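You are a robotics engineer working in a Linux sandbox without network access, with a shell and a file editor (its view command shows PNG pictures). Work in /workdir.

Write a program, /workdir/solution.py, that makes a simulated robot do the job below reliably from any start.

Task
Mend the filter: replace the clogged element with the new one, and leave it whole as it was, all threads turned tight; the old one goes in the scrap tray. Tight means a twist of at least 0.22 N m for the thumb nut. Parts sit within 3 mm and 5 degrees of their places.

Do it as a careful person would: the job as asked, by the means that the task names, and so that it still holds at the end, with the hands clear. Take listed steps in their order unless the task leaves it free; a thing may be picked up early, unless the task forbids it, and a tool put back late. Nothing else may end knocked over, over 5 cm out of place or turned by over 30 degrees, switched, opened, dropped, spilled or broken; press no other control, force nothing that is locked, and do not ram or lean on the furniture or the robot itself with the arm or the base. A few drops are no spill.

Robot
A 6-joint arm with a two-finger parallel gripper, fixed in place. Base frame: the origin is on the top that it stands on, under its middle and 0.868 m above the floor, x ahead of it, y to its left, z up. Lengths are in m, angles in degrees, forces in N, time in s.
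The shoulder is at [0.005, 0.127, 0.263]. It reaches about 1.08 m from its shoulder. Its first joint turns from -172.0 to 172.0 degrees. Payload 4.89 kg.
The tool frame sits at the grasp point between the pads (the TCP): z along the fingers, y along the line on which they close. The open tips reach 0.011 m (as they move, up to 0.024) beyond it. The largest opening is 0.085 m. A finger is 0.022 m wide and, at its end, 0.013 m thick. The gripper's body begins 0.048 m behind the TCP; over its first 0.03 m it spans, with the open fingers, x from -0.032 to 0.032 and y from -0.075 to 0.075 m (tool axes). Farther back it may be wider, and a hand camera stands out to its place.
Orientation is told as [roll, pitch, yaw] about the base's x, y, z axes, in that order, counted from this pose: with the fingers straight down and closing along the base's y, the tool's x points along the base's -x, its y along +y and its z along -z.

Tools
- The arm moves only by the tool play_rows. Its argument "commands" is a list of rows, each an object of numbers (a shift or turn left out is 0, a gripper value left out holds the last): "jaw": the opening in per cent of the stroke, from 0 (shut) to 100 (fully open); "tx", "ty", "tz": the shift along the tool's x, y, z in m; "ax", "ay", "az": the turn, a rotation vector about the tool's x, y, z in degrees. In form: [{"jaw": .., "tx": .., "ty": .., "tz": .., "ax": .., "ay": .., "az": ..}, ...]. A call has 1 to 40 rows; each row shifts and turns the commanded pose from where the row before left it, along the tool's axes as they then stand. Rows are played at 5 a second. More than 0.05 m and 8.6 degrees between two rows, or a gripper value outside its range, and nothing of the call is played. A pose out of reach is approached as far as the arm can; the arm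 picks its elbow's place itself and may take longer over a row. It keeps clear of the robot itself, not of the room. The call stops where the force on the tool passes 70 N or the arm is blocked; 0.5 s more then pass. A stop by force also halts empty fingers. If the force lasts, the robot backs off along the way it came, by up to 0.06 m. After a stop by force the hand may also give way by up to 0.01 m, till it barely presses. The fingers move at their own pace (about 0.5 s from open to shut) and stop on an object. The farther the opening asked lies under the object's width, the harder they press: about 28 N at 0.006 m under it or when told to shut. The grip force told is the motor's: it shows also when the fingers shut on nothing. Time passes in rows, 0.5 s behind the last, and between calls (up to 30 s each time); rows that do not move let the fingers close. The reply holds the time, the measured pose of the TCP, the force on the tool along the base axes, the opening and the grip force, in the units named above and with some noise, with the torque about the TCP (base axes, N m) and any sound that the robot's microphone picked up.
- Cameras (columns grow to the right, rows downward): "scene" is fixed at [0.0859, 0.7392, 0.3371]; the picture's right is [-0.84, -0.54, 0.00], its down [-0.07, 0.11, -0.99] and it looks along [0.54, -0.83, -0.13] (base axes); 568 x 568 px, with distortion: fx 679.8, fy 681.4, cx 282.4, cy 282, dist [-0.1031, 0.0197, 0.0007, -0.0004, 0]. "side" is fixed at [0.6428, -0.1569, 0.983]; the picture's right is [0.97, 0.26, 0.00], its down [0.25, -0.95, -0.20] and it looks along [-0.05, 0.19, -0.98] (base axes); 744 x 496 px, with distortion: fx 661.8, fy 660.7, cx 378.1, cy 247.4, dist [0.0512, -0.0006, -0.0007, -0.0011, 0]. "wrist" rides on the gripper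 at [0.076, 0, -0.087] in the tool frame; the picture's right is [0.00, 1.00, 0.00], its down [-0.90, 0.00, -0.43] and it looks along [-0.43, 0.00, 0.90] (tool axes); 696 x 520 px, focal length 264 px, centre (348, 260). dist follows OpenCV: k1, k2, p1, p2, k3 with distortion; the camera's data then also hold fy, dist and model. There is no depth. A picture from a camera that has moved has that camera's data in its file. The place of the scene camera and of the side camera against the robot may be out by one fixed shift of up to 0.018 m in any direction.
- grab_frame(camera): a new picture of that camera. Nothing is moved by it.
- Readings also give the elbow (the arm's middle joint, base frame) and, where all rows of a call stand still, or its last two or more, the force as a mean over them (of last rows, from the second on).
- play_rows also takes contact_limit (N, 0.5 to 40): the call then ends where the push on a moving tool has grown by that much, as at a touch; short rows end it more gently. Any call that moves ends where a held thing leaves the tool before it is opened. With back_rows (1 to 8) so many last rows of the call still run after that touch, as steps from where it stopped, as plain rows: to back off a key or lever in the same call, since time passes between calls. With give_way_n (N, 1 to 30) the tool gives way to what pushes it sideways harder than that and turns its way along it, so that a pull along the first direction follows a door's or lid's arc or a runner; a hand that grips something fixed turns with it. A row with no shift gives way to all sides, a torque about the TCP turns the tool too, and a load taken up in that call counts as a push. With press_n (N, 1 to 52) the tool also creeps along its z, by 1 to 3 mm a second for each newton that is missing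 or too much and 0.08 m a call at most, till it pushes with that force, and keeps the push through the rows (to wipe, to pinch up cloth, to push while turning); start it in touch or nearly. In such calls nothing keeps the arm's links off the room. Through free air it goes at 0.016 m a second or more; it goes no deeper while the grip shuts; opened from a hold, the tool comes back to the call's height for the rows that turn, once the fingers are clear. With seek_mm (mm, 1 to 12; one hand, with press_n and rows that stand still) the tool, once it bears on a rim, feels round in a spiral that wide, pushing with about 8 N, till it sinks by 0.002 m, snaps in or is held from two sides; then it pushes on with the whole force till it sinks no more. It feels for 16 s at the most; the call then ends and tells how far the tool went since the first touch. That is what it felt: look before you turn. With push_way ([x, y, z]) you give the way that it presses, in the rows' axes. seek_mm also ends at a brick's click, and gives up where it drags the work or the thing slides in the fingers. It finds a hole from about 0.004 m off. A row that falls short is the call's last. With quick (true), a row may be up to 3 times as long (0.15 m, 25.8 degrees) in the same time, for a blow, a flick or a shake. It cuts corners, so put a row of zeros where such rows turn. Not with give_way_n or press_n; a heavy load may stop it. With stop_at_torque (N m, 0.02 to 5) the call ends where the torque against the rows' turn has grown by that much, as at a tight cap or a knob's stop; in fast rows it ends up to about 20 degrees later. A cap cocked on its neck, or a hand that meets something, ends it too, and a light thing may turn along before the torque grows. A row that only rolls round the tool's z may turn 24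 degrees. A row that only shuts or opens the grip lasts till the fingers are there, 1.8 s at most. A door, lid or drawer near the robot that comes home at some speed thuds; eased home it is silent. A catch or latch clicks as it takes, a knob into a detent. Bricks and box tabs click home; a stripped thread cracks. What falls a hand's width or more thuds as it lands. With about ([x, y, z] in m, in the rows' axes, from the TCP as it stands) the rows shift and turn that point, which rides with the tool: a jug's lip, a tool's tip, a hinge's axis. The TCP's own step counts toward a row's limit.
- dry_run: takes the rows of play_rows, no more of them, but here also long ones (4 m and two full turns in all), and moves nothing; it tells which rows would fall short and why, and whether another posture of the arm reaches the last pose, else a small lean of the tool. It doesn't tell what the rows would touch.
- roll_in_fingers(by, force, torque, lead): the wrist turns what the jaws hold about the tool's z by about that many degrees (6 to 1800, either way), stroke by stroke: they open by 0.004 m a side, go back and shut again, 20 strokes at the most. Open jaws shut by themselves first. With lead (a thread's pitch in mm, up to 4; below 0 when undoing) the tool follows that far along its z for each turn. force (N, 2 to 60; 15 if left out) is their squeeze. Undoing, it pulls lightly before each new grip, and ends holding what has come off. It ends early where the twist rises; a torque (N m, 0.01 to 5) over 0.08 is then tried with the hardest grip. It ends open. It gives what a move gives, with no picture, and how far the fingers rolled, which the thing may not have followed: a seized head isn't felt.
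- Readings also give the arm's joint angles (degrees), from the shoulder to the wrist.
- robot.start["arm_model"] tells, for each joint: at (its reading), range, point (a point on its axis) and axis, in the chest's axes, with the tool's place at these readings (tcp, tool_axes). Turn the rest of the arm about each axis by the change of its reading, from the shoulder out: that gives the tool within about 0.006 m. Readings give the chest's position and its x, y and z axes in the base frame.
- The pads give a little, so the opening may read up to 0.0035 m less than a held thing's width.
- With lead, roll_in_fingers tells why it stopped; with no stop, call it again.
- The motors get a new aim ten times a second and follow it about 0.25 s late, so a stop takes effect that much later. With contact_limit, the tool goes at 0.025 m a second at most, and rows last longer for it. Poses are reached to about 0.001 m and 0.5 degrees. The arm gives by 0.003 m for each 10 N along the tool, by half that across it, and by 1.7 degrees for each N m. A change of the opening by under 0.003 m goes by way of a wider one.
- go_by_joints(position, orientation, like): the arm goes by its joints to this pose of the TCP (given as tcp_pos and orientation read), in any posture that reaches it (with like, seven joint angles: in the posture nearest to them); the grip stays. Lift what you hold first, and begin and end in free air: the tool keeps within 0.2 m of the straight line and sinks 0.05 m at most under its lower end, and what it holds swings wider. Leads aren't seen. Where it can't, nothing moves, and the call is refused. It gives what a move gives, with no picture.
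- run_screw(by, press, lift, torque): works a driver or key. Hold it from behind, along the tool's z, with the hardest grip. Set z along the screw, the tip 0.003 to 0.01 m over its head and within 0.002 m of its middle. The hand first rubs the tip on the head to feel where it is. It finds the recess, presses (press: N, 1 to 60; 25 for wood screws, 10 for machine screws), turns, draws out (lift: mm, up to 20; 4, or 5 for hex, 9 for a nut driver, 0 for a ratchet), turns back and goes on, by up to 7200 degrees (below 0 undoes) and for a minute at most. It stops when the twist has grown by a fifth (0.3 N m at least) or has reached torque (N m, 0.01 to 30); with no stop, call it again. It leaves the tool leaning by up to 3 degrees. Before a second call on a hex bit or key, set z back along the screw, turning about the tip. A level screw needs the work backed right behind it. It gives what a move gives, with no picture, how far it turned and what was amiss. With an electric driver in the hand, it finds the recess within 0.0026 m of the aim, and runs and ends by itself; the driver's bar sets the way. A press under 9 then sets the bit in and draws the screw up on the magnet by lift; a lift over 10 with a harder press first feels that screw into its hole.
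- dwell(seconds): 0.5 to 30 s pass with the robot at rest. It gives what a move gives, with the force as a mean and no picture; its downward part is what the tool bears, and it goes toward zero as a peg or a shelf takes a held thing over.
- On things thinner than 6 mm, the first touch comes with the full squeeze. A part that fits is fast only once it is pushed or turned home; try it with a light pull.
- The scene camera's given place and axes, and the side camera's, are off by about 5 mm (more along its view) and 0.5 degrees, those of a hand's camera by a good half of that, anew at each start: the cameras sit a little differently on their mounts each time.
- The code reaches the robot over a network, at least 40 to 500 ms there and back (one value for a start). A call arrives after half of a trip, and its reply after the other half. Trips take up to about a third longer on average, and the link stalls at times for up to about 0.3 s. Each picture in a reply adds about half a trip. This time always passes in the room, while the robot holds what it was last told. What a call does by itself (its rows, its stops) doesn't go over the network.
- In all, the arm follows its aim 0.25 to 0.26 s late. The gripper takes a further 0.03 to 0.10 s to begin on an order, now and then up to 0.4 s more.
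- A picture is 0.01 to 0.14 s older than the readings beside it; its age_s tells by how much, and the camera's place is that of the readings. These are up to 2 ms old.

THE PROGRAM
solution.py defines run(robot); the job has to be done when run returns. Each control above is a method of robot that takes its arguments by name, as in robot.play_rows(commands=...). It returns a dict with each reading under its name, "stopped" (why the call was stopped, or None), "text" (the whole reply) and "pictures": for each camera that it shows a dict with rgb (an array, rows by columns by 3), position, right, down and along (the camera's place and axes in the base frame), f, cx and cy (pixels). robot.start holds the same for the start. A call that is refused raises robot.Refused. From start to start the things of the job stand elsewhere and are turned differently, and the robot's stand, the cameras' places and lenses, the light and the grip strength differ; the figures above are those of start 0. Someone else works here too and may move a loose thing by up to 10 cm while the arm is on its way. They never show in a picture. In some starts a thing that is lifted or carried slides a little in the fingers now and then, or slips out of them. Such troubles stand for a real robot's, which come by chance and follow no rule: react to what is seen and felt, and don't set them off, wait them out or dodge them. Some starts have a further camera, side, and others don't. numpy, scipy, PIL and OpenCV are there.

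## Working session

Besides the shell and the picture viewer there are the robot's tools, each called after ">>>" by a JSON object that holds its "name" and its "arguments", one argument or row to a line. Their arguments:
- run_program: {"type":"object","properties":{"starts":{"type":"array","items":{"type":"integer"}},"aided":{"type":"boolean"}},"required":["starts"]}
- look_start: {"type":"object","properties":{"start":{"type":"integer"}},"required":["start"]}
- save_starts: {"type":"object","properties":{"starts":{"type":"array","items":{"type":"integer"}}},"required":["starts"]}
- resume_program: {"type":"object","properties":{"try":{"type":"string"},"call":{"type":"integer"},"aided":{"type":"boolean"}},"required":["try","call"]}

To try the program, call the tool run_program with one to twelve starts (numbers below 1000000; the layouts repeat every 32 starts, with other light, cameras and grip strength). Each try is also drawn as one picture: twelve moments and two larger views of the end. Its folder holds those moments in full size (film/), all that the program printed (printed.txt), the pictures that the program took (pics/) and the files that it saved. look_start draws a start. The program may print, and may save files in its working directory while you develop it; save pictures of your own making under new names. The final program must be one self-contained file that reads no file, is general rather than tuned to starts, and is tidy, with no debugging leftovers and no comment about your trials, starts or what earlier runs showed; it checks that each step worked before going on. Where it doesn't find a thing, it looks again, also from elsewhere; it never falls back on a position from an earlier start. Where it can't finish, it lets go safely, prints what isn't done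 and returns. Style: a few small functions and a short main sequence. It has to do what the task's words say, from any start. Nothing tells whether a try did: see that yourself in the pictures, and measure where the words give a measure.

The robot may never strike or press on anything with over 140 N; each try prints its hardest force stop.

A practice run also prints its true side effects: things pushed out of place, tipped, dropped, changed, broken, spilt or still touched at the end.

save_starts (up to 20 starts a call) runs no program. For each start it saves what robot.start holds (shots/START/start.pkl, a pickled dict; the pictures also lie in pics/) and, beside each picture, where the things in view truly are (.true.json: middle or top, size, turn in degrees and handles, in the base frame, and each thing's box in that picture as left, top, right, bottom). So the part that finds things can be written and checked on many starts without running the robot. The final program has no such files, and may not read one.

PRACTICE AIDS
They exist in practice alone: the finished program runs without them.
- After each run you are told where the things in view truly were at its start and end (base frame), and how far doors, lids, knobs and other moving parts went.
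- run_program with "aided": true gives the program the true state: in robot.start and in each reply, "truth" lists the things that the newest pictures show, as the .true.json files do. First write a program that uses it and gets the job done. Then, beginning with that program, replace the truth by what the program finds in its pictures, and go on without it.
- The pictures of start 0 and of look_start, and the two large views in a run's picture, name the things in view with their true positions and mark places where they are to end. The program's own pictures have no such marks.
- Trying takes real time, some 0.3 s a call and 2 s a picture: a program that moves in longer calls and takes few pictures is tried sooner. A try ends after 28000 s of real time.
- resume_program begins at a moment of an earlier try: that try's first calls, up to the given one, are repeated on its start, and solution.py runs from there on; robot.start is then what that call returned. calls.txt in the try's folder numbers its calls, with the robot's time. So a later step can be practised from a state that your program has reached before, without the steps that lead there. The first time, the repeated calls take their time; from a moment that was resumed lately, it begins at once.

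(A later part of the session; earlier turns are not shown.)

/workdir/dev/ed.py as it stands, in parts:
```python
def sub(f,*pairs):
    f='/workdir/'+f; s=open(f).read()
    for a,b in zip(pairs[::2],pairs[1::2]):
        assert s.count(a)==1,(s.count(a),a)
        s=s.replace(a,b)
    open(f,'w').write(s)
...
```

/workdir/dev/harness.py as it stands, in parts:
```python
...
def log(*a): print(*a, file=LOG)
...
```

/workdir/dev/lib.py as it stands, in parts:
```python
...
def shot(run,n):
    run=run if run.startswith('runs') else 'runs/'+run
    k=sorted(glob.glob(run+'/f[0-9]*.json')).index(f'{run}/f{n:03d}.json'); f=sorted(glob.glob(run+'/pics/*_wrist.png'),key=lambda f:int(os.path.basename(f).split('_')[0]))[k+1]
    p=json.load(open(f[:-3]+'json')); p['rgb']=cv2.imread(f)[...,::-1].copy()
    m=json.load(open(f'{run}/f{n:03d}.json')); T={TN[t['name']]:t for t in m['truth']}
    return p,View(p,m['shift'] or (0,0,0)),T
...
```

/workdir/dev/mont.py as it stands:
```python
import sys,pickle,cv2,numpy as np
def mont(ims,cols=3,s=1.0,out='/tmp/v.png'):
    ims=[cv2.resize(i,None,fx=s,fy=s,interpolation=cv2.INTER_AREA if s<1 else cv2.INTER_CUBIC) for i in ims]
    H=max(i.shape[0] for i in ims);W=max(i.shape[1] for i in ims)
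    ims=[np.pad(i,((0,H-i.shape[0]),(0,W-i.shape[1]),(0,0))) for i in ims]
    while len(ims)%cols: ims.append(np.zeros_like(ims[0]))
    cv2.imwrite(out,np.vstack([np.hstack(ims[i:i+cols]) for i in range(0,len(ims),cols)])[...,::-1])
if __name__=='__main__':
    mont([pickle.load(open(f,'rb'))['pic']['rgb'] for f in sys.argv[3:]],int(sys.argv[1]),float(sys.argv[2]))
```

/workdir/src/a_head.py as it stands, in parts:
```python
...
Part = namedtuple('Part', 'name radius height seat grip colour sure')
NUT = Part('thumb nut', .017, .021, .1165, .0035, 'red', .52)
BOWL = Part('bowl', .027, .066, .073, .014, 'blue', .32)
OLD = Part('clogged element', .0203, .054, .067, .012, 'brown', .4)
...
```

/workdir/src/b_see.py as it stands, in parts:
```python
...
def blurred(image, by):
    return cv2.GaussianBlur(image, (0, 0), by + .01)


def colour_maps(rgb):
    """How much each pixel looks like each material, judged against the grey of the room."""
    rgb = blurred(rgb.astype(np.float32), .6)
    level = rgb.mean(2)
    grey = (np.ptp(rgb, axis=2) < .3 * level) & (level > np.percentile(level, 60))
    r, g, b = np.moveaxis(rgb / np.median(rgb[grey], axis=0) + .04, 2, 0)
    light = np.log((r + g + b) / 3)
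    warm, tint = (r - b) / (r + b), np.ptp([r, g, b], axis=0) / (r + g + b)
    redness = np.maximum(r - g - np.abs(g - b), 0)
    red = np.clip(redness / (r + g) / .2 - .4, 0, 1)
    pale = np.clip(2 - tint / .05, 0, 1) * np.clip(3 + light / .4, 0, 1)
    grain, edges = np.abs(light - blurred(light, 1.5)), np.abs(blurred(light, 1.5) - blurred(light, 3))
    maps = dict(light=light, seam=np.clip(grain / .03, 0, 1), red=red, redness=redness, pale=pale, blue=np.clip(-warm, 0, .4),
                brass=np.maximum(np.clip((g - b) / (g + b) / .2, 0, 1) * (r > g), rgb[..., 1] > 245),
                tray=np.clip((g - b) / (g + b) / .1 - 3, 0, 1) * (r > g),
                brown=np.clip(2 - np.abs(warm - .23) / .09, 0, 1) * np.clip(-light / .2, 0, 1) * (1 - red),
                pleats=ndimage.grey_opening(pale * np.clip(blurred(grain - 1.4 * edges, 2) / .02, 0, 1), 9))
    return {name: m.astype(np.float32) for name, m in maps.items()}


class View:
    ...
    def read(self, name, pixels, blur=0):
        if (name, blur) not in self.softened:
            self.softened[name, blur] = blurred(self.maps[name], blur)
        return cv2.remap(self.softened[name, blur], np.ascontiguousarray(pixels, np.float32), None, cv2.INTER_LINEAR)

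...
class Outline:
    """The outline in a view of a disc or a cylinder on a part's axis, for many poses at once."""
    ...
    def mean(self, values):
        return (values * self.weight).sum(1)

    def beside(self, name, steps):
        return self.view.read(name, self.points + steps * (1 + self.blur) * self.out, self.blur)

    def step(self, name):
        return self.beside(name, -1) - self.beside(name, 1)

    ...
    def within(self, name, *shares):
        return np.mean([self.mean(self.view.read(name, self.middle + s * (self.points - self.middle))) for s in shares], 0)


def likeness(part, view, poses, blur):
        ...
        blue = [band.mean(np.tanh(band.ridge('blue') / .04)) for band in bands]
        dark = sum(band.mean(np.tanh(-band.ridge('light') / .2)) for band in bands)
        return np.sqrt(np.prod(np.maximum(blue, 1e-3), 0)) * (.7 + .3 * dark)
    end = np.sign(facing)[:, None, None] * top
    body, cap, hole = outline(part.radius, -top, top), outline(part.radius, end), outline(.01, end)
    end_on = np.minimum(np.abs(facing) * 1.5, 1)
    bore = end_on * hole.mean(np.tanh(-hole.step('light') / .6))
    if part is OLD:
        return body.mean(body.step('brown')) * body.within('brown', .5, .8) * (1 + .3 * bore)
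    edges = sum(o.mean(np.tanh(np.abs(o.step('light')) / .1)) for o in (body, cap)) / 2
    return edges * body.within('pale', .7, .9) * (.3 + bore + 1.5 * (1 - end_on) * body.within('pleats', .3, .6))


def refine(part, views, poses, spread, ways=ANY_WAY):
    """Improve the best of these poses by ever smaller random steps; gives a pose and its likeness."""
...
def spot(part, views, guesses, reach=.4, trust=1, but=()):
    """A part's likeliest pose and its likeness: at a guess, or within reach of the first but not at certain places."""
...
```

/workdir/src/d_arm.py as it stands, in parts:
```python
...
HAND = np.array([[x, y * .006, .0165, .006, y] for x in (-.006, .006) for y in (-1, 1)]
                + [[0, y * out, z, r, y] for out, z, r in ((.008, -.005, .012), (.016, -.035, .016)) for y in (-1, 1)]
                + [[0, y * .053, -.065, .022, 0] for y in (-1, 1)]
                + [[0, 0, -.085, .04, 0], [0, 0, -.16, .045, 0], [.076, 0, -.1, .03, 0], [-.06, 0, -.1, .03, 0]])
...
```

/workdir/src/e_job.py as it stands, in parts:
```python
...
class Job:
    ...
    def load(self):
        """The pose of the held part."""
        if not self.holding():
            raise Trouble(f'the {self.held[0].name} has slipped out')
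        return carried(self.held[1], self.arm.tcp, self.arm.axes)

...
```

```bash
cd /workdir; cat src/e_job.py; cat dev/harness.py dev/drop2.py dev/build.sh dev/ev.sh dev/lib.py dev/ed.py
```

```text
# ---------------------------------------------------------------- the job

# Likenesses: a part is still there; it is on the filter or worth a closer look; it is where it was left; it can be measured.
TRACE, FAINT, LIKELY, CLEAR = .12, .18, .25, .4
PLAY = .022  # how much wider than a part the fingers open


def over(value, limit):
    return np.maximum(value - limit, 0)


def width(part, holds):
    """A part is held by its sides, or else end to end."""
    return np.where(holds[..., 4], part.height, 2 * part.radius)


def holds_of(part):
    return HOLDS - np.c_[part.grip * HOLDS[:, 3:] * [1, 0, 1], np.zeros((len(HOLDS), 3))]


def is_upright(part, poses):
    """An element is the same either way up."""
    return (np.abs(poses[..., 5]) if part in (OLD, NEW) else poses[..., 5]) > .98


def attitudes(part, place):
    """The poses in which a part can rest at a place: upright, upside down, and lying in eight directions."""
    poses = np.c_[np.tile(place, (10, 1)), np.vstack([UP, -UP, np.c_[circle(8), np.zeros(8)]])]
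    poses[:, 2] += half_height(part, poses)
    return poses


class Job:
    """What the robot knows of the bench, and the things it can do there."""

    def __init__(self, robot):
        self.arm = Arm(robot)
        self.camera_shift = np.zeros(3)
        self.filter = self.bench = self.tray = self.held = None
        self.where, self.fallen, self.felt, self.setbacks = {}, set(), [], 0
        self.seats = {part: part.seat for part in (NUT, BOWL, OLD, NEW)}  # the nut's follows its turns

    # -- keeping clear of things

    def obstacles(self, but):
        """Upright cylinders (x, y, radius, top) for the bench, the filter, what was felt, the parts and the tray."""
        found = [[0, 0, 9, 0], [*self.filter[:2], BASE_RADIUS, BASE_TOP], *self.felt]
        for part, pose in self.where.items():
            for end in (-1, 1) if part is not but else ():
                place = pose[:3] + end * pose[3:] * part.height / 4
                found.append([*place[:2], part.radius, pose[2] + half_height(part, pose)])
        if self.tray is not None:
            for a, b in zip(self.tray, np.roll(self.tray, 1, 0)):
                found += [[*place, .004, TRAY_RIM] for place in np.linspace(a, b, 7, endpoint=False)]
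        return np.array(found + [[*self.filter[:2], .004, STUD_TOP]])

    def overlaps(self, tcp, axes, gap, but=None):
        """By how much each piece of hand, wrist and load reaches into each obstacle: sideways, and from above."""
        balls = HAND[:, :3] + np.multiply.outer(gap, np.outer(HAND[:, 4], [0, .5, 0]))
        places = [tcp[..., None, :] + balls @ np.swapaxes(axes, -1, -2), posture(tcp, axes[..., 2]).wrist]
        wide = tall = np.r_[HAND[:, 3], .06, .06, .06]
        if self.held:
            part, hold = self.held
            load = carried(hold, tcp, axes)
            places.append(load[..., None, :3])
            wide, tall = np.r_[wide, part.radius + .005], np.r_[tall, half_height(part, load).max()]
        places, things = np.concatenate(places, -2).astype(np.float32), self.obstacles(but).astype(np.float32)
        room = np.hypot(places[..., :1] - things[:, 0], places[..., 1:2] - things[:, 1]) - things[:, 2]
        clutter = self.bench.clearance[self.bench.index(places)] if self.bench else np.ones(places.shape[:-1])
        room = np.concatenate([room, clutter[..., None]], -1)
        return wide[:, None] - room, np.r_[things[:, 3], .03] + tall[:, None] - places[..., 2:]

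    def strain(self, tcp, axes):
        """How awkward these poses are for the arm; over 5 is out of the question."""
        along = axes[..., 2]
        arm, raised = posture(tcp, along), posture(tcp * [1, 1, 0] + .19 * UP, along)
        lean, roll = np.degrees(np.arccos(np.clip(-along[..., 2], -1, 1))), np.abs(roll_of(tcp, axes))
        # The elbow juts out to the left, where no camera looks: keep it in the lane that leads to the filter.
        home, lift = posture(at(self.filter, .15), -UP), np.minimum(arm.lift, raised.lift)
        lane = over((arm.pan - home.pan + 180) % 360 - 180, 2 + .35 * over(lift, 12)) + over(-lift, 1)
        joints = np.stack([arm.pan, arm.lift], -1)
        blocked = sum(over((joints - met) @ unit(np.subtract(met, home[:2])), -3) for met in self.arm.blocked_at)
        reach = 10 * over(np.maximum(arm.stretch, raised.stretch), .785) + over(.22, np.minimum(arm.stretch, raised.stretch))
        return lean / 50 + roll / 500 + over(lean, 55) + over(roll, 150) + lane / 3 + blocked + 100 * reach

    def costs(self, part, pose, holds=None):
        """For each hold, the best way of the hand to have a part at this pose: cost, TCP and tool axes."""
        holds = holds_of(part) if holds is None else holds
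        tcp, axes = hands(holds, pose)
        cost = self.strain(tcp, axes)
        fit = cost < max(5, cost.min() + 1)
        sideways, down = self.overlaps(tcp[fit], axes[fit], width(part, holds)[fit.nonzero()[0]] + PLAY, but=part)
        bumps = np.minimum(sideways + .004, down + .003)[:, :len(HAND) + 3].clip(0).max(1)
        cost[fit] += 800 * bumps[:, :-1].max(1) + 30 * bumps[:, -1]
        cost[~fit] += 100
        best = np.arange(len(holds)), cost.argmin(1)
        return cost[best], tcp[best], axes[best]

    def travel(self, tcp, axes):
        """Rise clear of everything, cross over and stop at this pose or above it."""
        ends = [np.r_[p, a[:, 2], roll_of(p, a)] for p, a in (self.arm.aim, (tcp, axes))]
        count = int(max(np.abs(ends[1] - ends[0]) / np.repeat([.025, .12, 7.5], [3, 3, 1]))) + 2
        way = np.linspace(*ends, count)
        places, turns = way[:, :3], tool_axes(way[:, :3], unit(way[:, 3:6]), way[:, 6])
        sideways, down = self.overlaps(places, turns, self.arm.gap, but=self.held and self.held[0])
        rise = np.where(sideways > -.012, down + .012, 0).max((1, 2)).clip(0)
        places[:, 2] = ndimage.maximum_filter1d(places[:, 2] + rise, 3)
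        self.arm.follow(list(zip(places, turns)))

    # -- looking

    def picture(self):
        picture = self.arm.robot.grab_frame(camera='wrist')['pictures']['wrist']
        if self.held:  # what is held rides with the camera, so keep the two in step whatever the readings' noise
            picture = dict(picture, position=self.arm.tcp + self.arm.axes @ CAMERA)
        return View(picture, self.camera_shift)

    def look(self, point, distance, rolls=(-80, 80), aside=.04):
        """Pictures of a point from several sides, with the hand this far from it."""
        views = []
        if self.arm.gap < .08:
            self.arm.open_to(1)
        for roll in sorted(rolls, reverse=bool(roll_of(*self.arm.aim) > 0)):
            axes = tool_axes(point - distance * LEANS, LEANS, np.full(len(LEANS), roll))
            tcp = point - distance * LEANS + aside * axes[..., 0]
            best = self.strain(tcp, axes).argmin()
            self.travel(tcp[best], axes[best])
            views.append(self.picture())
        return views

    def swing(self, bearing):
        """Face a bearing with the upper arm upright, so that the elbow sweeps the least room."""
        now = np.arctan2(*(self.arm.tcp - SHOULDER)[1::-1])
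        turns = np.linspace(now, bearing, int(abs(bearing - now) / .1) + 2)
        places = SHOULDER + np.c_[.505 * np.cos(turns), .505 * np.sin(turns), np.full(len(turns), .08)]
        rolls = np.linspace(roll_of(*self.arm.aim), -15, len(turns))
        self.arm.follow(list(zip(places, tool_axes(places, np.tile(-UP, (len(turns), 1)), rolls))))

    def find_filter(self):
        """Take hints from the fixed cameras, and let the hand's camera decide."""
        hints = sorted((spot_filter(View(p)) for p in self.arm.robot.start['pictures'].values()), key=lambda hint: -hint[1])
        places = [pose[:3] for pose, score in hints if score > .06] + [self.arm.tcp]
        bearings = [np.arctan2(*(place - SHOULDER)[1::-1]) for place in places]
        for bearing in bearings + [bearings[-1] + turn for turn in (-.25, -.5, -.75, .25, .5, .75)]:
            self.swing(bearing)
            pose, score = spot_filter(self.picture())
            if score > FILTER.sure:
                self.swing(np.arctan2(*(pose[:3] - SHOULDER)[1::-1]))
                return at(pose, 0)
        raise Lost('the filter is not to be seen')

    def calibrate(self):
        """See the nut from three sides: that gives the filter's axis and how the camera sits on the hand."""
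        views = self.look(at(self.filter, NUT.seat), .035, (-85, 0, 85), aside=0)
        fits = [refine(NUT, [view], self.where[NUT], .006, ANY_WAY[:3]) for view in views]
        if min(score for _, score in fits) < CLEAR:
            raise Trouble('the thumb nut is not on the filter')
        rule = np.vstack([np.c_[np.eye(3)[:, :2], -view.axes.T] for view in views])
        found = np.linalg.lstsq(rule, np.hstack([pose[:3] - NUT.seat * UP for pose, _ in fits]), rcond=None)[0]
        self.set_filter(found)
        self.camera_shift += found[2:]

    def set_filter(self, place):
        self.filter = at(place, 0)
        self.where.update({part: upright(place, part.seat) for part in (NUT, BOWL, OLD)})

    def survey(self):
        self.set_filter(self.find_filter())
        self.travel(at(self.filter, .3), self.arm.aim[1])
        self.set_filter(spot_filter(self.picture())[0])
        self.calibrate()
        views = self.look(self.filter, .3, (-85, 85), aside=0)
        self.bench = Bench(self.filter, views)
        self.find_tray(views)
        self.where[NEW] = spot(NEW, views, upright(self.filter, NEW.height / 2))[0]
        return True

    def lookouts(self, first):
        """Places to look from: over a first guess, then over the filter and along the bench."""
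        ahead = unit(at(self.filter - SHOULDER, 0))
        return [at(first, 0)] + [self.filter + far * ahead for far in (0, .15, -.15, .3)]

    def find_tray(self, views=()):
        for place in self.lookouts(self.filter if self.tray is None else self.tray.mean(0)):
            for corners in map(self.bench.tray_in, views):
                if corners is not None:
                    self.tray = corners
                    return
            views = self.look(place, .22)
        raise Lost('the scrap tray is not to be seen')

    def leads(self, part):
        """Where a part may be: where it was left, then wherever something like it shows from higher up."""
        yield self.where[part]
        tried = []
        for place in self.lookouts(self.where[part]):
            pose, score = spot(part, self.look(place, .26), upright(place, .03), but=tried)
            if score > FAINT:
                yield pose
                tried.append(pose)

    def sight(self, part, guess):
        """Look from close by; the part may also be caught anywhere on the stud."""
        caught = upright(self.filter, part.seat + .02) + RANDOM.normal(size=(4000, 6)) * [.005, .005, .015, .2, .2, 0]
        caught[:, 3:] = unit(caught[:, 3:])
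        pose, score = spot(part, self.look(guess[:3], .11), np.vstack([guess, caught]),
                           reach=.15, trust=1.3 if self.on_filter(guess) else 1)
        if part is BOWL and part not in self.fallen and pose[3:] @ self.where[part][3:] < -.7:
            pose = end_for_end(pose)  # it is still the way round that it was left
        return pose, score

    def find(self, part):
        """The part's pose. A faint likeness will do only where the part is expected."""
        for lead in self.leads(part):
            pose, score = self.sight(part, lead)
            if score > LIKELY and np.linalg.norm(pose[:3] - lead[:3]) > .03:
                pose, score = self.sight(part, pose)
            unmoved = np.linalg.norm(pose[:3] - self.where[part][:3]) < .015
            if score > (FAINT if self.on_filter(pose) else LIKELY if unmoved else part.sure):
                self.where[part] = self.resting(part, pose)
                return self.where[part]
        raise Lost(f'the {part.name} is not to be seen')

    # -- where things are to go

    def on_filter(self, pose):
        return apart(pose, self.filter) < .015 and pose[2] > BASE_TOP

    def in_tray(self, pose, margin=0):
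        return cv2.pointPolygonTest(self.tray, pose[:2].tolist(), True) > margin

    def seated(self, part, pose):
        return np.linalg.norm((pose - upright(self.filter, self.seats[part])) / [.007, .007, .009, .15, .15, 1]) < 1

    def parked(self, part, pose):
        return is_upright(part, pose) and pose[2] < part.height / 2 + .005 and np.linalg.norm(pose[:3] - self.filter) > .075

    def scrapped(self, part, pose):
        self.find_tray([self.picture()])
        return self.in_tray(pose, .015) and pose[2] - half_height(part, pose) < TRAY_FLOOR + .008

    def resting(self, part, pose):
        """Heights are known better than they are seen: take that of what the part stands or lies on."""
        if self.seated(part, pose):
            return upright(self.filter, self.seats[part])
        height = TRAY_FLOOR * self.in_tray(pose) + half_height(part, pose)
        leaning = .01 < abs(pose[5]) < .99
        return pose if leaning or pose[2] > height + .007 else np.r_[at(pose, height), pose[3:]]

    def free_places(self, part, near, count):
        """Bare places on the bench with room for the fingers, close by and well away from the brink, and their costs."""
        places = self.bench.cells[::4, ::4].reshape(-1, 3)
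        things = self.obstacles(part)[1:]
        room = (apart(places[:, None], things) - things[:, 2]).min(1)
        room = np.minimum(room, self.bench.clearance[self.bench.index(places)])
        tcp, along = places + .05 * UP, np.tile(-UP, (len(places), 1))
        cost = (100 * over(part.radius + .03, room) + 4 * apart(places, near)
                + 3 * self.bench.brink[self.bench.index(places)] + .05 * RANDOM.random(len(places))
                + self.strain(tcp, tool_axes(tcp, along, np.zeros(len(places)))))
        for _ in range(count):
            best = cost.argmin()
            yield places[best], cost[best]
            cost += 100 * (apart(places, places[best]) < .05)

    def on_bench(self, part, near):
        """Poses to leave a part in, each with a demerit: the cost of its place and of the moves left to stand it up."""
        places, dear = zip(*self.free_places(part, near, 4))
        poses = np.vstack([attitudes(part, place) for place in places])
        dear = np.repeat(dear, len(poses) // len(places))
        cost = np.array([self.costs(part, pose)[0] for pose in poses])
        left = dear + np.where(is_upright(part, poses), 0, 1e3)
        for _ in range(2):
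            left = np.minimum(left, dear + 1 + (cost + (cost + left[:, None]).min(0)).min(1))
        return list(zip(poses, left))

    def goals(self, part, pose, goal):
        """Where to take a part next. One that doesn't stand upright is stood up on the bench first."""
        if goal == 'tray':
            return [(pose, 0) for pose in attitudes(part, at(self.tray.mean(0), TRAY_FLOOR))]
< truncated lines 281-313 >
...th it, till that stops for the reason given."""
        self.arm.open_to(2 * NUT.radius + PLAY)
        for _ in range(6):
            tcp = at(self.filter, self.seats[NUT] + NUT_DEPTH)
            if np.linalg.norm(self.arm.tcp - tcp) > .015:
                self.travel(tcp, tool_axes(tcp, -UP, np.array(0)))
            self.arm.follow([(tcp, tool_axes(tcp, -UP, roll_of(*self.arm.aim)))], step=.004, contact_limit=8)
            stopped = self.arm.feel('roll_in_fingers', by=1800 * way, lead=PITCH * way, **options)
            travel = self.arm.reply.get('fingers rolled', 0) / 360 * PITCH / 1000
            self.seats[NUT] = np.clip(self.seats[NUT] - travel, NUT.seat, NUT_LOOSE)
            if stopped:
                break
        if until not in stopped:
            raise Trouble(stopped or 'the thumb nut turns without end')

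    def unscrew(self):
        self.screw(-1, 'come off', force=25)
        self.seats[NUT] = NUT_LOOSE
        self.held = NUT, np.array([0, 0, NUT_DEPTH + .003, 0, 0, -1])

    def holding(self):
        return self.held and self.arm.gap > width(*self.held) / 2

    def load(self):
        """The pose of the held part."""
        if not self.holding():
            raise Trouble(f'the {self.held[0].name} has slipped out')
        return carried(self.held[1], self.arm.tcp, self.arm.axes)

    def correct_hold(self, way, least, most):
        """See how far the held part has gone along a way in the fingers; believe it within these limits."""
        (part, hold), view = self.held, self.picture()
        seen, score = refine(part, [view], self.load(), .004, np.r_[way, 0, 0, 0][None])
        gone = (seen - self.load())[:3] @ way
        if score > CLEAR and least < gone < most:
            self.held = part, hold + np.r_[gone * way @ self.arm.axes, 0, 0, 0]

    def draw_off(self):
        """Draw the held part straight up and gently, if it is on the stud."""
        rise = STUD_TOP + .012 + half_height(self.held[0], self.load()) - self.load()[2]
        if self.on_filter(self.load()) and not self.arm.shift(max(rise, 0) * UP, step=.005, contact_limit=20):
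            if self.held[0] is NUT:
                self.seats[NUT] = NUT_LOOSE - PITCH / 1000  # its thread has caught
            raise Trouble(f'the {self.held[0].name} is stuck on the filter')

    def insert(self, goal):
        """Feel the held part down over the stud, and check that it has gone home."""
        self.correct_hold(-UP, .0015, .015)
        self.arm.shift(at(goal - self.load(), 0))
        self.arm.lower(self.arm.tcp[2] + (goal - self.load())[2] - .012, 4)
        self.arm.seat()
        (part, hold), aside, short = self.held, apart(self.load(), goal), (self.load() - goal)[2]
        if part is BOWL and short > OLD.height - .01 and aside < .005:
            self.held = part, hold * [1, 1, 1, -1, -1, -1]  # it stands squarely on the element, so its lid is down
        if short > (.003 if part is NUT else .015):
            raise Trouble(f'the {part.name} does not go down')

    def put(self, goals):
        """Carry the held part to the best of the goals, feel it down there and let go."""
        part, hold = self.held
        plans = [(*self.costs(part, goal, hold[None]), goal, demerit) for goal, demerit in goals]
        _, (tcp,), (axes,), goal, _ = min(plans, key=lambda plan: plan[0][0] + plan[4])
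        self.draw_off()
        self.travel(tcp, axes)
        if self.on_filter(goal):
            self.insert(goal)
        elif not self.arm.lower(tcp[2] - .012, 4) and (self.load() - goal)[2] > .015:
            raise Trouble(f'something is in the way of the {part.name}')
        self.let_go()

    def let_go(self):
        gap = self.arm.gap
        if self.held:
            (part, hold), self.held = self.held, None
            self.where[part], gap = carried(hold, self.arm.tcp, self.arm.axes), width(part, hold)
        self.arm.open_to(gap + PLAY)
        self.arm.shift(UP * max(.02, .15 - self.arm.tcp[2]))

    def recover(self):
        """After a trouble: set down what is still held, and get the hand clear."""
        with suppress(Trouble):
            if self.holding():
                return self.put(self.on_bench(self.held[0], self.arm.tcp))
        with suppress(Trouble):
            if self.holding():
                self.arm.lower(.02, 4)
            elif self.held:
                self.fallen.add(self.held[0])
        with suppress(Trouble):
            self.let_go()
            self.arm.call('dwell', seconds=2)

    def attempts(self, step, *arguments):
        """Repeat a step till it finds its work done."""
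        self.setbacks = 0
        for _ in range(12):
            try:
                if step(*arguments):
                    return
            except Lost:
                raise
            except Trouble as trouble:
                print(f'Trying again: {trouble}')
                self.setbacks += 1
                self.recover()
        raise Trouble('too many attempts')

    def bring(self, part, goal):
        """True if a part is seen at the 'bench', the 'tray' or the 'filter'; else move it that way."""
        pose = self.find(part)
        there = dict(bench=self.parked, tray=self.scrapped, filter=self.seated)[goal](part, pose)
        if there and (goal == 'bench' or part not in self.fallen):
            return True
        self.fallen.discard(part)
        goals = self.goals(part, pose, goal)
        if part is NUT and self.on_filter(pose) and self.seats[NUT] < NUT_LOOSE:
            self.unscrew()
        else:
            self.pick(part, pose, goals)
        self.put(goals)

    def tighten(self):
        """Screw the nut down till the wrist feels the twist; True if it went all the way and is seen there."""
        if not self.bring(NUT, 'filter'):
            return False
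        self.screw(1, 'torque asked', force=20, torque=TWIST)
        self.let_go()
        if self.seats[NUT] < NUT.seat + .002:
            return self.seated(NUT, self.find(NUT))
        print('The nut is tight too soon: seating the parts anew.')
        for move in (NUT, 'bench'), (BOWL, 'bench'), (NEW, 'bench'), (NEW, 'filter'), (BOWL, 'filter'):
            self.attempts(self.bring, *move)


def run(robot):
    job = Job(robot)
    steps = [('finding the things', job.survey),
             ('taking the nut off', job.bring, NUT, 'bench'),
             ('taking the bowl off', job.bring, BOWL, 'bench'),
             ('scrapping the clogged element', job.bring, OLD, 'tray'),
             ('fitting the new element', job.bring, NEW, 'filter'),
             ('fitting the bowl', job.bring, BOWL, 'filter'),
             ('fitting and tightening the nut', job.tighten),
             ('checking the scrap tray', job.bring, OLD, 'tray')]
    for done, (_, *step) in enumerate(steps):
        try:
            job.attempts(*step)
        except Trouble as trouble:
            job.recover()
            return print(f'Stopped: {trouble}. Not done:', ', '.join(step[0] for step in steps[done:]))
    job.let_go()
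    print('The filter is mended.')


# ======== dev harness
import pickle, time, traceback, json as _json
LOG = open('log.txt', 'w', buffering=1)
def log(*a): print(*a, file=LOG)
TN = {'thumb nut': NUT, 'filter bowl': BOWL, 'clogged element': OLD, 'element': NEW}
TRUTH = {}; PICS = []; CALLS = [0]
def mm(v): return np.round(np.asarray(v) * 1000, 1).tolist()
def r3(v): return np.round(np.asarray(v, float), 3).tolist()
class Proxy:
    def __init__(s, r): s.r = r; s.start = r.start; s.Refused = r.Refused; s.note(r.start)
    def note(s, r):
        for t in r.get('truth') or []:
            if t['name'] in TN and 'centre' in t: TRUTH[TN[t['name']]] = t
    def __getattr__(s, name):
        def f(**k):
            r = getattr(s.r, name)(**k); CALLS[0] += 1; s.note(r)
            if name == 'grab_frame':
                p = r['pictures'][k['camera']]; PICS.append(CALLS[0])
                _json.dump(dict(shift=list(JOB[0].camera_shift) if JOB else None, truth=[t for t in r.get('truth') or [] if t['name'] in TN]), open(f'f{CALLS[0]:03d}.json', 'w'))
            else:
                log(f' {CALLS[0]}', name[:4], {a: b for a, b in k.items() if a != 'commands'} or '', len(k.get('commands', [])), 't', r['time'], r['tcp_pos'], r['orientation'], 'F', r['force'], r['ft_torque'][2], 'gap', r['finger_gap'], 'j', [r['joint angles'][i] for i in (0, 1, 6)], r.get('heard', ''), r.get('fingers rolled', ''), (r['stopped'] or '')[:90])
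            return r
        return f
JOB = []
def tr(part, pose):
    t = TRUTH.get(part)
    return f"err {mm(pose[:3] - t['centre'])} tilt {np.degrees(np.arccos(np.clip(pose[5], -1, 1))):.0f}/{t['tilt']}" if t else ''
_spot = spot
def spot(part, views, guess, **k):
    t = time.time(); pose, score = _spot(part, views, guess, **k)
    log('SPOT', part.name, PICS[-len(views):], r3(pose), round(float(score), 2), tr(part, pose), f'{time.time() - t:.0f}s'); return pose, score
_refine = refine
def refine(part, views, poses, spread, ways=ANY_WAY):
    pose, score = _refine(part, views, poses, spread, ways)
    import sys
    who = sys._getframe(1).f_code.co_name
    if who in ('pick', 'correct_hold', 'spot_filter', 'calibrate', 'sighted'):
        log('FIT', who, part.name, PICS[-1:], mm(pose[:3] - np.atleast_2d(poses)[0, :3]) if who != 'spot_filter' else r3(pose[:2]), round(float(score), 2), tr(part, pose))
    return pose, score
def wrap(name, show):
    f = getattr(Job, name)
    def g(self, *a, **k):
        if not JOB: JOB.append(self)
        try: r = f(self, *a, **k)
        except Trouble as e: log('TROUBLE in', name, str(e)[:100]); raise
        log(name.upper(), show(self, a, r)); return r
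    setattr(Job, name, g)
wrap('survey', lambda s, a, r: (r3(s.filter), 'shift', mm(s.camera_shift), tr(NUT, s.where[NUT])))
wrap('find_filter', lambda s, a, r: r3(r))
wrap('pick', lambda s, a, r: (LAST.insert(0, a[0]) or a[0].name, s.arm.reply['orientation'], 'hold', r3(s.held[1]), tr(a[0], carried(s.held[1], s.arm.tcp, s.arm.axes))))
wrap('put', lambda s, a, r: (r3(s.where[LAST[0]]), s.arm.reply['orientation']))
LAST = []
wrap('unscrew', lambda s, a, r: (LAST.insert(0, NUT),))
wrap('bring', lambda s, a, r: (a[0].name, a[1], r))
wrap('tighten', lambda s, a, r: r)
_run = run
def run(robot):
    try: _run(Proxy(robot))
    except Exception: log(traceback.format_exc()); raise


# ======== dev: lets parts go at a random moment of the lift or carry
_put = Job.put
_follow = Arm.follow
DROP = dict(R=None, armed=0, left=2, at=None, n=0)
def put(self, goals):
    if DROP['R'] is None:
        DROP['R'] = np.random.default_rng(int(self.arm.robot.start['pictures']['wrist']['rgb'].sum()))
        DROP['at'] = set(DROP['R'].choice(6, 2, replace=False).tolist())
    R = DROP['R']; DROP['armed'] = 0
    if DROP['n'] in DROP['at']:
        DROP['armed'] = 1 if self.on_filter(self.load()) and R.random() < .35 else 2
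    DROP['n'] += 1
    return _put(self, goals)
def follow(self, poses, step=.035, **options):
    import sys
    who = sys._getframe(1).f_code.co_name
    if (DROP['armed'], who) in ((1, 'shift'), (2, 'travel')):
        DROP['armed'] = 0
        rows = list(self.rows(poses, step))[:38]; k = int(DROP['R'].integers(len(rows)))
        rows = rows[:k + 3]; rows[k]['jaw'] = min(100, (self.gap + .008) / .00085)
        self.feel('play_rows', commands=rows); self.shift(.02 * UP); self.open_to(0)
        log('DROPPED', who, k, r3(self.tcp)); raise Trouble('the held thing left the tool')
    return _follow(self, poses, step, **options)
Job.put = put; Arm.follow = follow
#!/bin/bash
cd /workdir; cat src/[a-x]_*.py "$@" > solution.py; python -m py_compile solution.py && wc -l solution.py
#!/bin/bash
# events of a run, short
grep -v '^ ' /workdir/runs/$1/log.txt | grep -vE 'spot_filter|calibrate|TROUBLE in (bring|tighten)|BRING.*None|FIND_F' | sed -E 's/thumb nut/nut/; s/clogged element/old/; s/new element/new/; s/; the commanded.*//; s/[][(),'"'"']//g; s/-0\.0 /0 /g; s/ 0\.0 / 0 /g; s/ 0\.0 / 0 /g; s/([ -])0\./\1./g' | cut -c1-${2:-130}
import sys,glob,pickle,json,time,os,numpy as np,cv2
os.chdir('/workdir'); sys.path.insert(0,'dev')
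from mont import mont
for f in sorted(glob.glob('src/[a-x]_*.py')): exec(compile(open(f).read(),f,'exec'),globals())
TN={'thumb nut':NUT,'filter bowl':BOWL,'clogged element':OLD,'element':NEW}
def load(f):
    d=pickle.load(open(f,'rb')); d['T']={TN[t['name']]:t for t in d['truth'] or [] if t['name'] in TN}; return d
def draw(im,view,part,pose,col=(0,255,0),k=1,o=(0,0)):
    pose=np.atleast_2d(pose)
    rings={NUT:[(NUT.radius,.0105),(NUT.radius,-.003),(.007,-.0105)],BOWL:[(.0282,-.0213),(.0282,.0254),(.006,.033)]}.get(part,[(.0203,.027),(.0203,-.027),(.01,.027)])
    for r,h in rings:
        for p in Outline(view,pose,0,r,h).points[0][:28]: cv2.circle(im,tuple(np.round((p-o+.5)*k-.5).astype(int).tolist()),1,col,-1)
def crop(pic,view,part,pose,S=240,half=None,show=True):
    u=view.project(pose[:3]); s=max(8,int(view.focal[0]*(half or part.height*.5+part.radius*.9)/np.linalg.norm(view.eye-pose[:3])))
    x,y=int(np.clip(u[0],0,695)),int(np.clip(u[1],0,519)); im=np.pad(pic['rgb'],((300,300),(300,300),(0,0)))[y+300-s:y+300+s,x+300-s:x+300+s]
    im=cv2.resize(im,(S,S),interpolation=cv2.INTER_CUBIC)
    if show: draw(im,view,part,pose,k=S/2/s,o=np.array([x-s,y-s]))
    return im
CAL=pickle.load(open('dev/cal.pkl','rb'))
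def cview(f):
    d=load(f); p=d['pic']; r=os.path.dirname(f); ax=np.array([p[k] for k in ('right','down','along')])
    return d,View(p,CAL[r] if r in CAL and 'scene' not in f else (0,0,0))
def shot(run,n):
    run=run if run.startswith('runs') else 'runs/'+run
    k=sorted(glob.glob(run+'/f[0-9]*.json')).index(f'{run}/f{n:03d}.json'); f=sorted(glob.glob(run+'/pics/*_wrist.png'),key=lambda f:int(os.path.basename(f).split('_')[0]))[k+1]
    p=json.load(open(f[:-3]+'json')); p['rgb']=cv2.imread(f)[...,::-1].copy()
    m=json.load(open(f'{run}/f{n:03d}.json')); T={TN[t['name']]:t for t in m['truth']}
    return p,View(p,m['shift'] or (0,0,0)),T
def gray(m,k=255): return np.repeat(np.clip(m*k,0,255).astype(np.uint8)[...,None],3,2)
import re
def spots(name,pat='runs/01[1-9]_*',kind='SPOT'):
    """(run, picture numbers, logged pose) of the logged sightings that were near the truth."""
    for r in sorted(glob.glob(pat)):
        if not os.path.exists(r+'/log.txt'): continue
        for l in open(r+'/log.txt'):
            m=re.match(kind+' '+name+r' (\[.*?\]) (\[.*?\]) ([\d.]+) err (\[.*?\]) tilt (\d+)/(\d+)',l)
            if m: yield r,eval(m[1]),np.array(eval(m[2])),float(m[3]),np.array(eval(m[4])),int(m[5]),int(m[6])
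def sub(f,*pairs):
    f='/workdir/'+f; s=open(f).read()
    for a,b in zip(pairs[::2],pairs[1::2]):
        assert s.count(a)==1,(s.count(a),a)
        s=s.replace(a,b)
    open(f,'w').write(s)
def between(f,a,b,new):
    f='/workdir/'+f; s=open(f).read(); i=s.index(a); j=s.index(b,i) if b else len(s)
    open(f,'w').write(s[:i]+new+s[j:])
```

```bash
cd /workdir; sed -n 272,320p src/e_job.py; cat dev/t35.py; cat dev/t28.py
```

```text
        left = dear + np.where(is_upright(part, poses), 0, 1e3)
        for _ in range(2):
            left = np.minimum(left, dear + 1 + (cost + (cost + left[:, None]).min(0)).min(1))
        return list(zip(poses, left))

    def goals(self, part, pose, goal):
        """Where to take a part next. One that doesn't stand upright is stood up on the bench first."""
        if goal == 'tray':
            return [(pose, 0) for pose in attitudes(part, at(self.tray.mean(0), TRAY_FLOOR))]
        if goal == 'filter' and is_upright(part, pose) and pose[2] < part.height / 2 + .03:
            return [(upright(self.filter, self.seats[part]), 0)]
        return self.on_bench(part, pose)

    # -- handling

    def pick(self, part, pose, goals):
        """Grip a part in the way that best suits both its pose and one of the goals."""
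        cost, tcp, axes = self.costs(part, pose)
        cost += np.min([self.costs(part, goal)[0] + demerit for goal, demerit in goals], 0)
        cost += 30 * np.hypot(HOLDS[:, 0], HOLDS[:, 2] - .01)
        best = (cost + .15 * self.setbacks * RANDOM.random(len(cost))).argmin()  # vary what keeps failing
        hold, tcp, axes = holds_of(part)[best], tcp[best], axes[best]
        self.arm.open_to(width(part, hold) + PLAY)
        self.travel(tcp, axes)
        seen, score = (pose, 1) if self.on_filter(pose) else refine(part, [self.picture()], pose, .003, SIDEWAYS)
        if score < TRACE:
            raise Trouble(f'the {part.name} has moved')
        self.arm.follow([(at(tcp + (seen - pose)[:3], self.arm.aim[0][2]), axes)])
        if not self.arm.lower(tcp[2], 5) and self.arm.tcp[2] > tcp[2] + .004:
            tips = [self.arm.tcp + axes @ [0, side * (self.arm.gap / 2 + .006), .016] for side in (-1, 1)]
            self.felt += [[*tip[:2], .008, tip[2]] for tip in tips]
            raise Trouble(f'something is in the way of the fingers at the {part.name}')
        hold = np.r_[(seen[:3] - self.arm.tcp) @ self.arm.axes * [1, 0, 1], hold[3:]]
        self.arm.open_to(0)
        if abs(self.arm.gap - width(part, hold)) > .004:
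            raise Trouble(f'the fingers missed the {part.name}')
        self.held, self.felt = (part, hold), []
        if self.on_filter(goals[0][0]):
            self.correct_hold(axes[:, 0], -.005, .005)

    def screw(self, way, until, **options):
        """Turn the nut stroke by stroke, with the fingers kept level with it, till that stops for the reason given."""
        self.arm.open_to(2 * NUT.radius + PLAY)
        for _ in range(6):
            tcp = at(self.filter, self.seats[NUT] + NUT_DEPTH)
            if np.linalg.norm(self.arm.tcp - tcp) > .015:
                self.travel(tcp, tool_axes(tcp, -UP, np.array(0)))
            self.arm.follow([(tcp, tool_axes(tcp, -UP, roll_of(*self.arm.aim)))], step=.004, contact_limit=8)
            stopped = self.arm.feel('roll_in_fingers', by=1800 * way, lead=PITCH * way, **options)
exec(open('dev/lib.py').read())
T=[(r,ns,pose,score) for r,ns,pose,score,err,t1,t2 in spots('clogged element','runs/0[23]*') if np.linalg.norm(err)<10 and r>'runs/023']
seen=set(); L=[]
for t in sorted(T,key=lambda t:t[3]):
    if t[0] not in seen: seen.add(t[0]); L.append(t)
F=[(r,ns,p,s) for r,ns,n,p,s in (pickle.load(open(f,'rb')) for f in glob.glob('dev/fp_*_clo.pkl'))]
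F=list({f[0]:f for f in F}.values())
pickle.dump((T,F),open('dev/old.pkl','wb'))
rows=[[],[],[],[]]
for k,(r,ns,pose,s) in enumerate(L[:6]+F[:4]):
    for j,n in enumerate(ns):
        p,v,_=shot(r,n)
        rows[2*j].append(crop(p,v,OLD,pose,S=140,show=False)); rows[2*j+1].append(crop(dict(rgb=gray(v.maps['brown'])),v,OLD,pose,S=140))
    print(r[-3:],round(s,2),end=' ')
cv2.imwrite('dev/o.png',np.vstack([np.hstack(x) for x in rows])[...,::-1])
exec(open('dev/lib.py').read())
for name in ('thumb nut','bowl','clogged element','new element'):
    G={}
    for r,ns,pose,score,err,t1,t2 in spots(name,'runs/02[1-9]*'):
        p=json.load(open(sorted(glob.glob(r+'/pics/*_wrist.json'),key=lambda f:int(os.path.basename(f).split('_')[0]))[sorted(glob.glob(r+'/f[0-9]*.json')).index(f'{r}/f{ns[0]:03d}.json')+1]))
        far=p['position'][2]-pose[2]>.28
        ok=np.linalg.norm(err)<20
        key=('far' if far else 'near','true' if ok else 'FALSE', '' if not ok else 'filter' if pose[2]>.055 else 'up' if t2<10 or t2>170 else 'lying')
        G.setdefault(key,[]).append(score)
    for k in sorted(G): print(name,k,len(G[k]),np.sort(G[k])[:6] if k[1]=='true' else np.sort(G[k])[::-1][:12],np.median(G[k]).round(2))
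```

```bash
cd /workdir; cp -r src dev/src_032; cat > dev/e1.py <<'EOF'
exec(open('dev/ed.py').read())
sub('src/a_head.py',"'red', .52)","'red', .4)")
sub('src/e_job.py',
 '''for the bench, the filter, what was felt, the parts and the tray."""
        found = [[0, 0, 9, 0], [*self.filter''','''for the bench, the arm's stand and what is known to be there."""
        found = [[0, 0, 9, 0], [0, 0, .18, .11], [*self.filter''',
 "np.r_[HAND[:, 3], .06, .06, .06]","np.r_[HAND[:, 3], .08, .08, .08]",
 "cost[fit] += 800 * bumps[:, :-1].max(1) + 30 * bumps[:, -1]","cost[fit] += 800 * bumps[:, :-1].max(1) + 30 * bumps[:, -1]",
)
EOF
python dev/e1.py; cat > dev/t36.py <<'EOF'
exec(open('dev/lib.py').read())
T,F=pickle.load(open('dev/old.pkl','rb'))
print(len(T),len(F))
seen=set(); L=[]
for t in sorted(T,key=lambda t:t[3]):
    if t[0] not in seen: seen.add(t[0]); L.append(t)
for k,(r,ns,pose,s) in enumerate(L[:8]+F[:5]):
    for n in ns:
        p,v,_=shot(r,n)
        rgb=blurred(p['rgb'].astype(np.float32),.6); level=rgb.mean(2); grey=(np.ptp(rgb,axis=2)<.3*level)&(level>np.percentile(level,60))
        rr,g,b=np.moveaxis(rgb/np.median(rgb[grey],axis=0)+.04,2,0)
        o=Outline(v,pose[None],0,OLD.radius,-.027,.027)
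        pts=np.concatenate([o.middle+s*(o.points-o.middle) for s in (.5,.65,.8,.9)],1)[0].round().astype(int)
        pts=pts[(pts[:,0]>=0)&(pts[:,0]<696)&(pts[:,1]>=0)&(pts[:,1]<520)]
        if not len(pts): continue
        w=((rr-b)/(rr+b))[pts[:,1],pts[:,0]]; l=np.log((rr+g+b)/3)[pts[:,1],pts[:,0]]; rg=((rr-g)/(rr+g))[pts[:,1],pts[:,0]]
        print('T' if k<8 else 'F',r[-3:],n,round(s,2),'warm',np.percentile(w,[5,25,50,75,95]).round(2),'light',np.percentile(l,[5,25,50,75,95]).round(2),'rg',np.median(rg).round(2))
EOF
python dev/t36.py
```

```text
142 7
T 135 164 0.33 warm [0.18 0.21 0.22 0.28 0.48] light [-1.54 -1.41 -1.02 -0.8  -0.53] rg 0.09
T 135 166 0.33 warm [0.15 0.16 0.35 0.41 0.6 ] light [-2.28 -2.   -1.32 -0.48 -0.46] rg 0.1
T 173 211 0.33 warm [0.16 0.16 0.39 0.54 0.74] light [-2.29 -2.03 -1.29 -0.55 -0.52] rg 0.1
T 173 213 0.33 warm [0.2  0.22 0.22 0.24 0.61] light [-1.69 -1.55 -1.39 -0.8  -0.75] rg 0.09
T 172 96 0.33 warm [0.16 0.17 0.37 0.51 0.76] light [-2.38 -2.09 -1.35 -0.53 -0.51] rg 0.1
T 172 98 0.33 warm [0.17 0.2  0.21 0.22 0.57] light [-1.69 -1.55 -1.38 -0.96 -0.86] rg 0.08
T 163 81 0.35 warm [0.18 0.2  0.22 0.25 0.59] light [-1.56 -1.45 -1.3  -0.9  -0.78] rg 0.09
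T 163 83 0.35 warm [0.15 0.16 0.38 0.46 0.67] light [-2.23 -2.04 -1.31 -0.42 -0.4 ] rg 0.11
T 166 87 0.35 warm [0.15 0.16 0.3  0.43 0.74] light [-2.21 -1.98 -1.31 -0.49 -0.48] rg 0.1
T 166 89 0.35 warm [0.19 0.21 0.22 0.24 0.63] light [-1.66 -1.53 -1.36 -0.96 -0.83] rg 0.09
T 151 287 0.36 warm [0.2  0.21 0.23 0.27 0.6 ] light [-1.62 -1.48 -1.27 -0.9  -0.79] rg 0.09
T 151 289 0.36 warm [0.17 0.18 0.35 0.41 0.62] light [-2.17 -2.   -1.36 -0.61 -0.58] rg 0.1
T 163 81 0.36 warm [0.19 0.21 0.22 0.24 0.58] light [-1.53 -1.44 -1.32 -0.9  -0.79] rg 0.09
T 163 83 0.36 warm [0.15 0.16 0.34 0.41 0.63] light [-2.29 -2.02 -1.28 -0.45 -0.43] rg 0.1
T 147 78 0.38 warm [0.15 0.16 0.36 0.43 0.64] light [-2.38 -2.09 -1.42 -0.51 -0.49] rg 0.11
T 147 80 0.38 warm [0.19 0.21 0.22 0.26 0.63] light [-1.63 -1.48 -1.33 -0.94 -0.82] rg 0.09
F 157 88 0.35 warm [0.25 0.3  0.32 0.35 0.4 ] light [-1.16 -0.94 -0.55 -0.35 -0.26] rg 0.13
F 157 90 0.35 warm [-0.    0.29  0.31  0.34  0.37] light [-1.12 -0.49 -0.37 -0.25  0.39] rg 0.13
F 163 260 0.37 warm [0.26 0.3  0.3  0.32 0.36] light [-1.04 -0.5  -0.33 -0.28 -0.14] rg 0.13
F 163 262 0.37 warm [0.21 0.28 0.3  0.31 0.32] light [-0.66 -0.6  -0.56 -0.51 -0.43] rg 0.12
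F 155 311 0.4 warm [0.25 0.29 0.3  0.31 0.34] light [-1.39 -1.13 -0.89 -0.75 -0.66] rg 0.13
F 155 313 0.4 warm [0.23 0.29 0.3  0.32 0.41] light [-1.03 -0.72 -0.66 -0.61 -0.56] rg 0.12
F 177 133 0.39 warm [0.26 0.28 0.31 0.33 0.37] light [-1.1  -0.47 -0.35 -0.28 -0.22] rg 0.12
F 177 135 0.39 warm [0.27 0.29 0.31 0.34 0.4 ] light [-1.01 -0.5  -0.36 -0.25 -0.15] rg 0.13
F 156 287 0.38 warm [0.18 0.29 0.31 0.32 0.34] light [-1.11 -0.8  -0.67 -0.59 -0.5 ] rg 0.13
F 156 289 0.38 warm [0.27 0.28 0.3  0.33 0.38] light [-0.89 -0.63 -0.52 -0.47 -0.39] rg 0.13
```

```bash
cd /workdir; python dev/t35.py
```

```text
135 0.33 173 0.33 172 0.33 163 0.35 166 0.35 151 0.36 157 0.35 163 0.37 155 0.4 177 0.39 
```

View /workdir/dev/o.png

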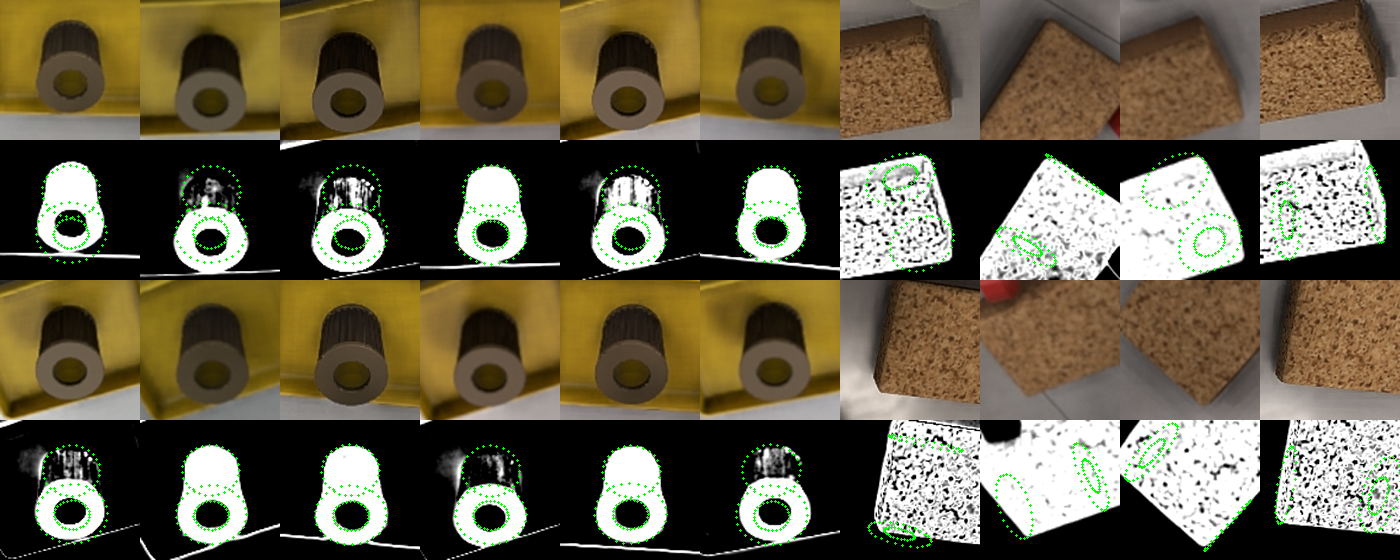

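```bash
cd /workdir; cat > dev/e1.py <<'EOF'
exec(open('dev/ed.py').read())
sub('src/b_see.py',
"brown=np.clip(2 - np.abs(warm - .23) / .09, 0, 1) * np.clip(-light / .2, 0, 1) * (1 - red),",
"brown=np.clip(np.minimum(warm - .06, warmest - warm) / .07, 0, 1) * np.clip(-light / .2, 0, 1) * (1 - red),",
"    grain, edges =","    warmest = np.interp(light, [-2, -1.2], [.6, .34])  # shade takes on the colour of what is beside it\n    grain, edges =",
"return body.mean(body.step('brown')) * body.within('brown', .5, .8) * (1 + .3 * bore)",
"alone = 1 - body.mean(body.beside('brown', 3))\n        return body.mean(body.step('brown')) * alone * body.within('brown', .6, .85) * (1 + .3 * bore)")
EOF
python dev/e1.py; cat > dev/t37.py <<'EOF'
exec(open('dev/lib.py').read())
T,F=pickle.load(open('dev/old.pkl','rb'))
out=[]
for r,ns,pose,s in T[::2]:
    views=[shot(r,n)[1] for n in ns]
    p,s2=refine(OLD,views,pose,.002)
    out.append((round(s2,2),round(s,2),r[-3:],ns[0],round(pose[2],3),round(pose[5],1),round(np.linalg.norm(p[:3]-pose[:3])*1000,1)))
out.sort()
for o in out[:14]: print(o)
print(np.median([o[0] for o in out]), max(o[-1] for o in out))
for r,ns,pose,s in F:
    views=[shot(r,n)[1] for n in ns]
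    p,s2=spot(OLD,views,pose,reach=.08)
    print('F',r[-3:],round(s,2),round(s2,2))
EOF
OMP_NUM_THREADS=1 python dev/t37.py
```

```text
(np.float64(0.35), 0.37, '151', 198, np.float64(0.03), np.float64(1.0), np.float64(0.7))
(np.float64(0.35), 0.42, '147', 231, np.float64(0.036), np.float64(0.9), np.float64(5.1))
(np.float64(0.42), 0.41, '143', 78, np.float64(0.032), np.float64(1.0), np.float64(1.2))
(np.float64(0.44), 0.35, '163', 81, np.float64(0.031), np.float64(1.0), np.float64(3.1))
(np.float64(0.45), 0.51, '135', 168, np.float64(0.037), np.float64(0.9), np.float64(7.4))
(np.float64(0.46), 0.38, '135', 180, np.float64(0.027), np.float64(1.0), np.float64(6.2))
(np.float64(0.46), 0.38, '162', 75, np.float64(0.031), np.float64(1.0), np.float64(1.1))
(np.float64(0.47), 0.33, '172', 96, np.float64(0.027), np.float64(1.0), np.float64(5.7))
(np.float64(0.48), 0.33, '173', 211, np.float64(0.027), np.float64(1.0), np.float64(6.4))
(np.float64(0.48), 0.35, '166', 87, np.float64(0.027), np.float64(1.0), np.float64(4.6))
(np.float64(0.48), 0.43, '144', 164, np.float64(0.033), np.float64(1.0), np.float64(2.2))
(np.float64(0.48), 0.43, '168', 243, np.float64(0.031), np.float64(1.0), np.float64(1.7))
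(np.float64(0.49), 0.38, '147', 211, np.float64(0.033), np.float64(1.0), np.float64(1.4))
(np.float64(0.49), 0.44, '140', 164, np.float64(0.031), np.float64(1.0), np.float64(1.9))
0.56 9.5
F 157 0.35 0.14
F 163 0.37 0.15
F 155 0.4 0.2
F 177 0.39 0.17
F 156 0.38 0.18
F 161 0.4 0.15
F 147 0.37 0.17
```

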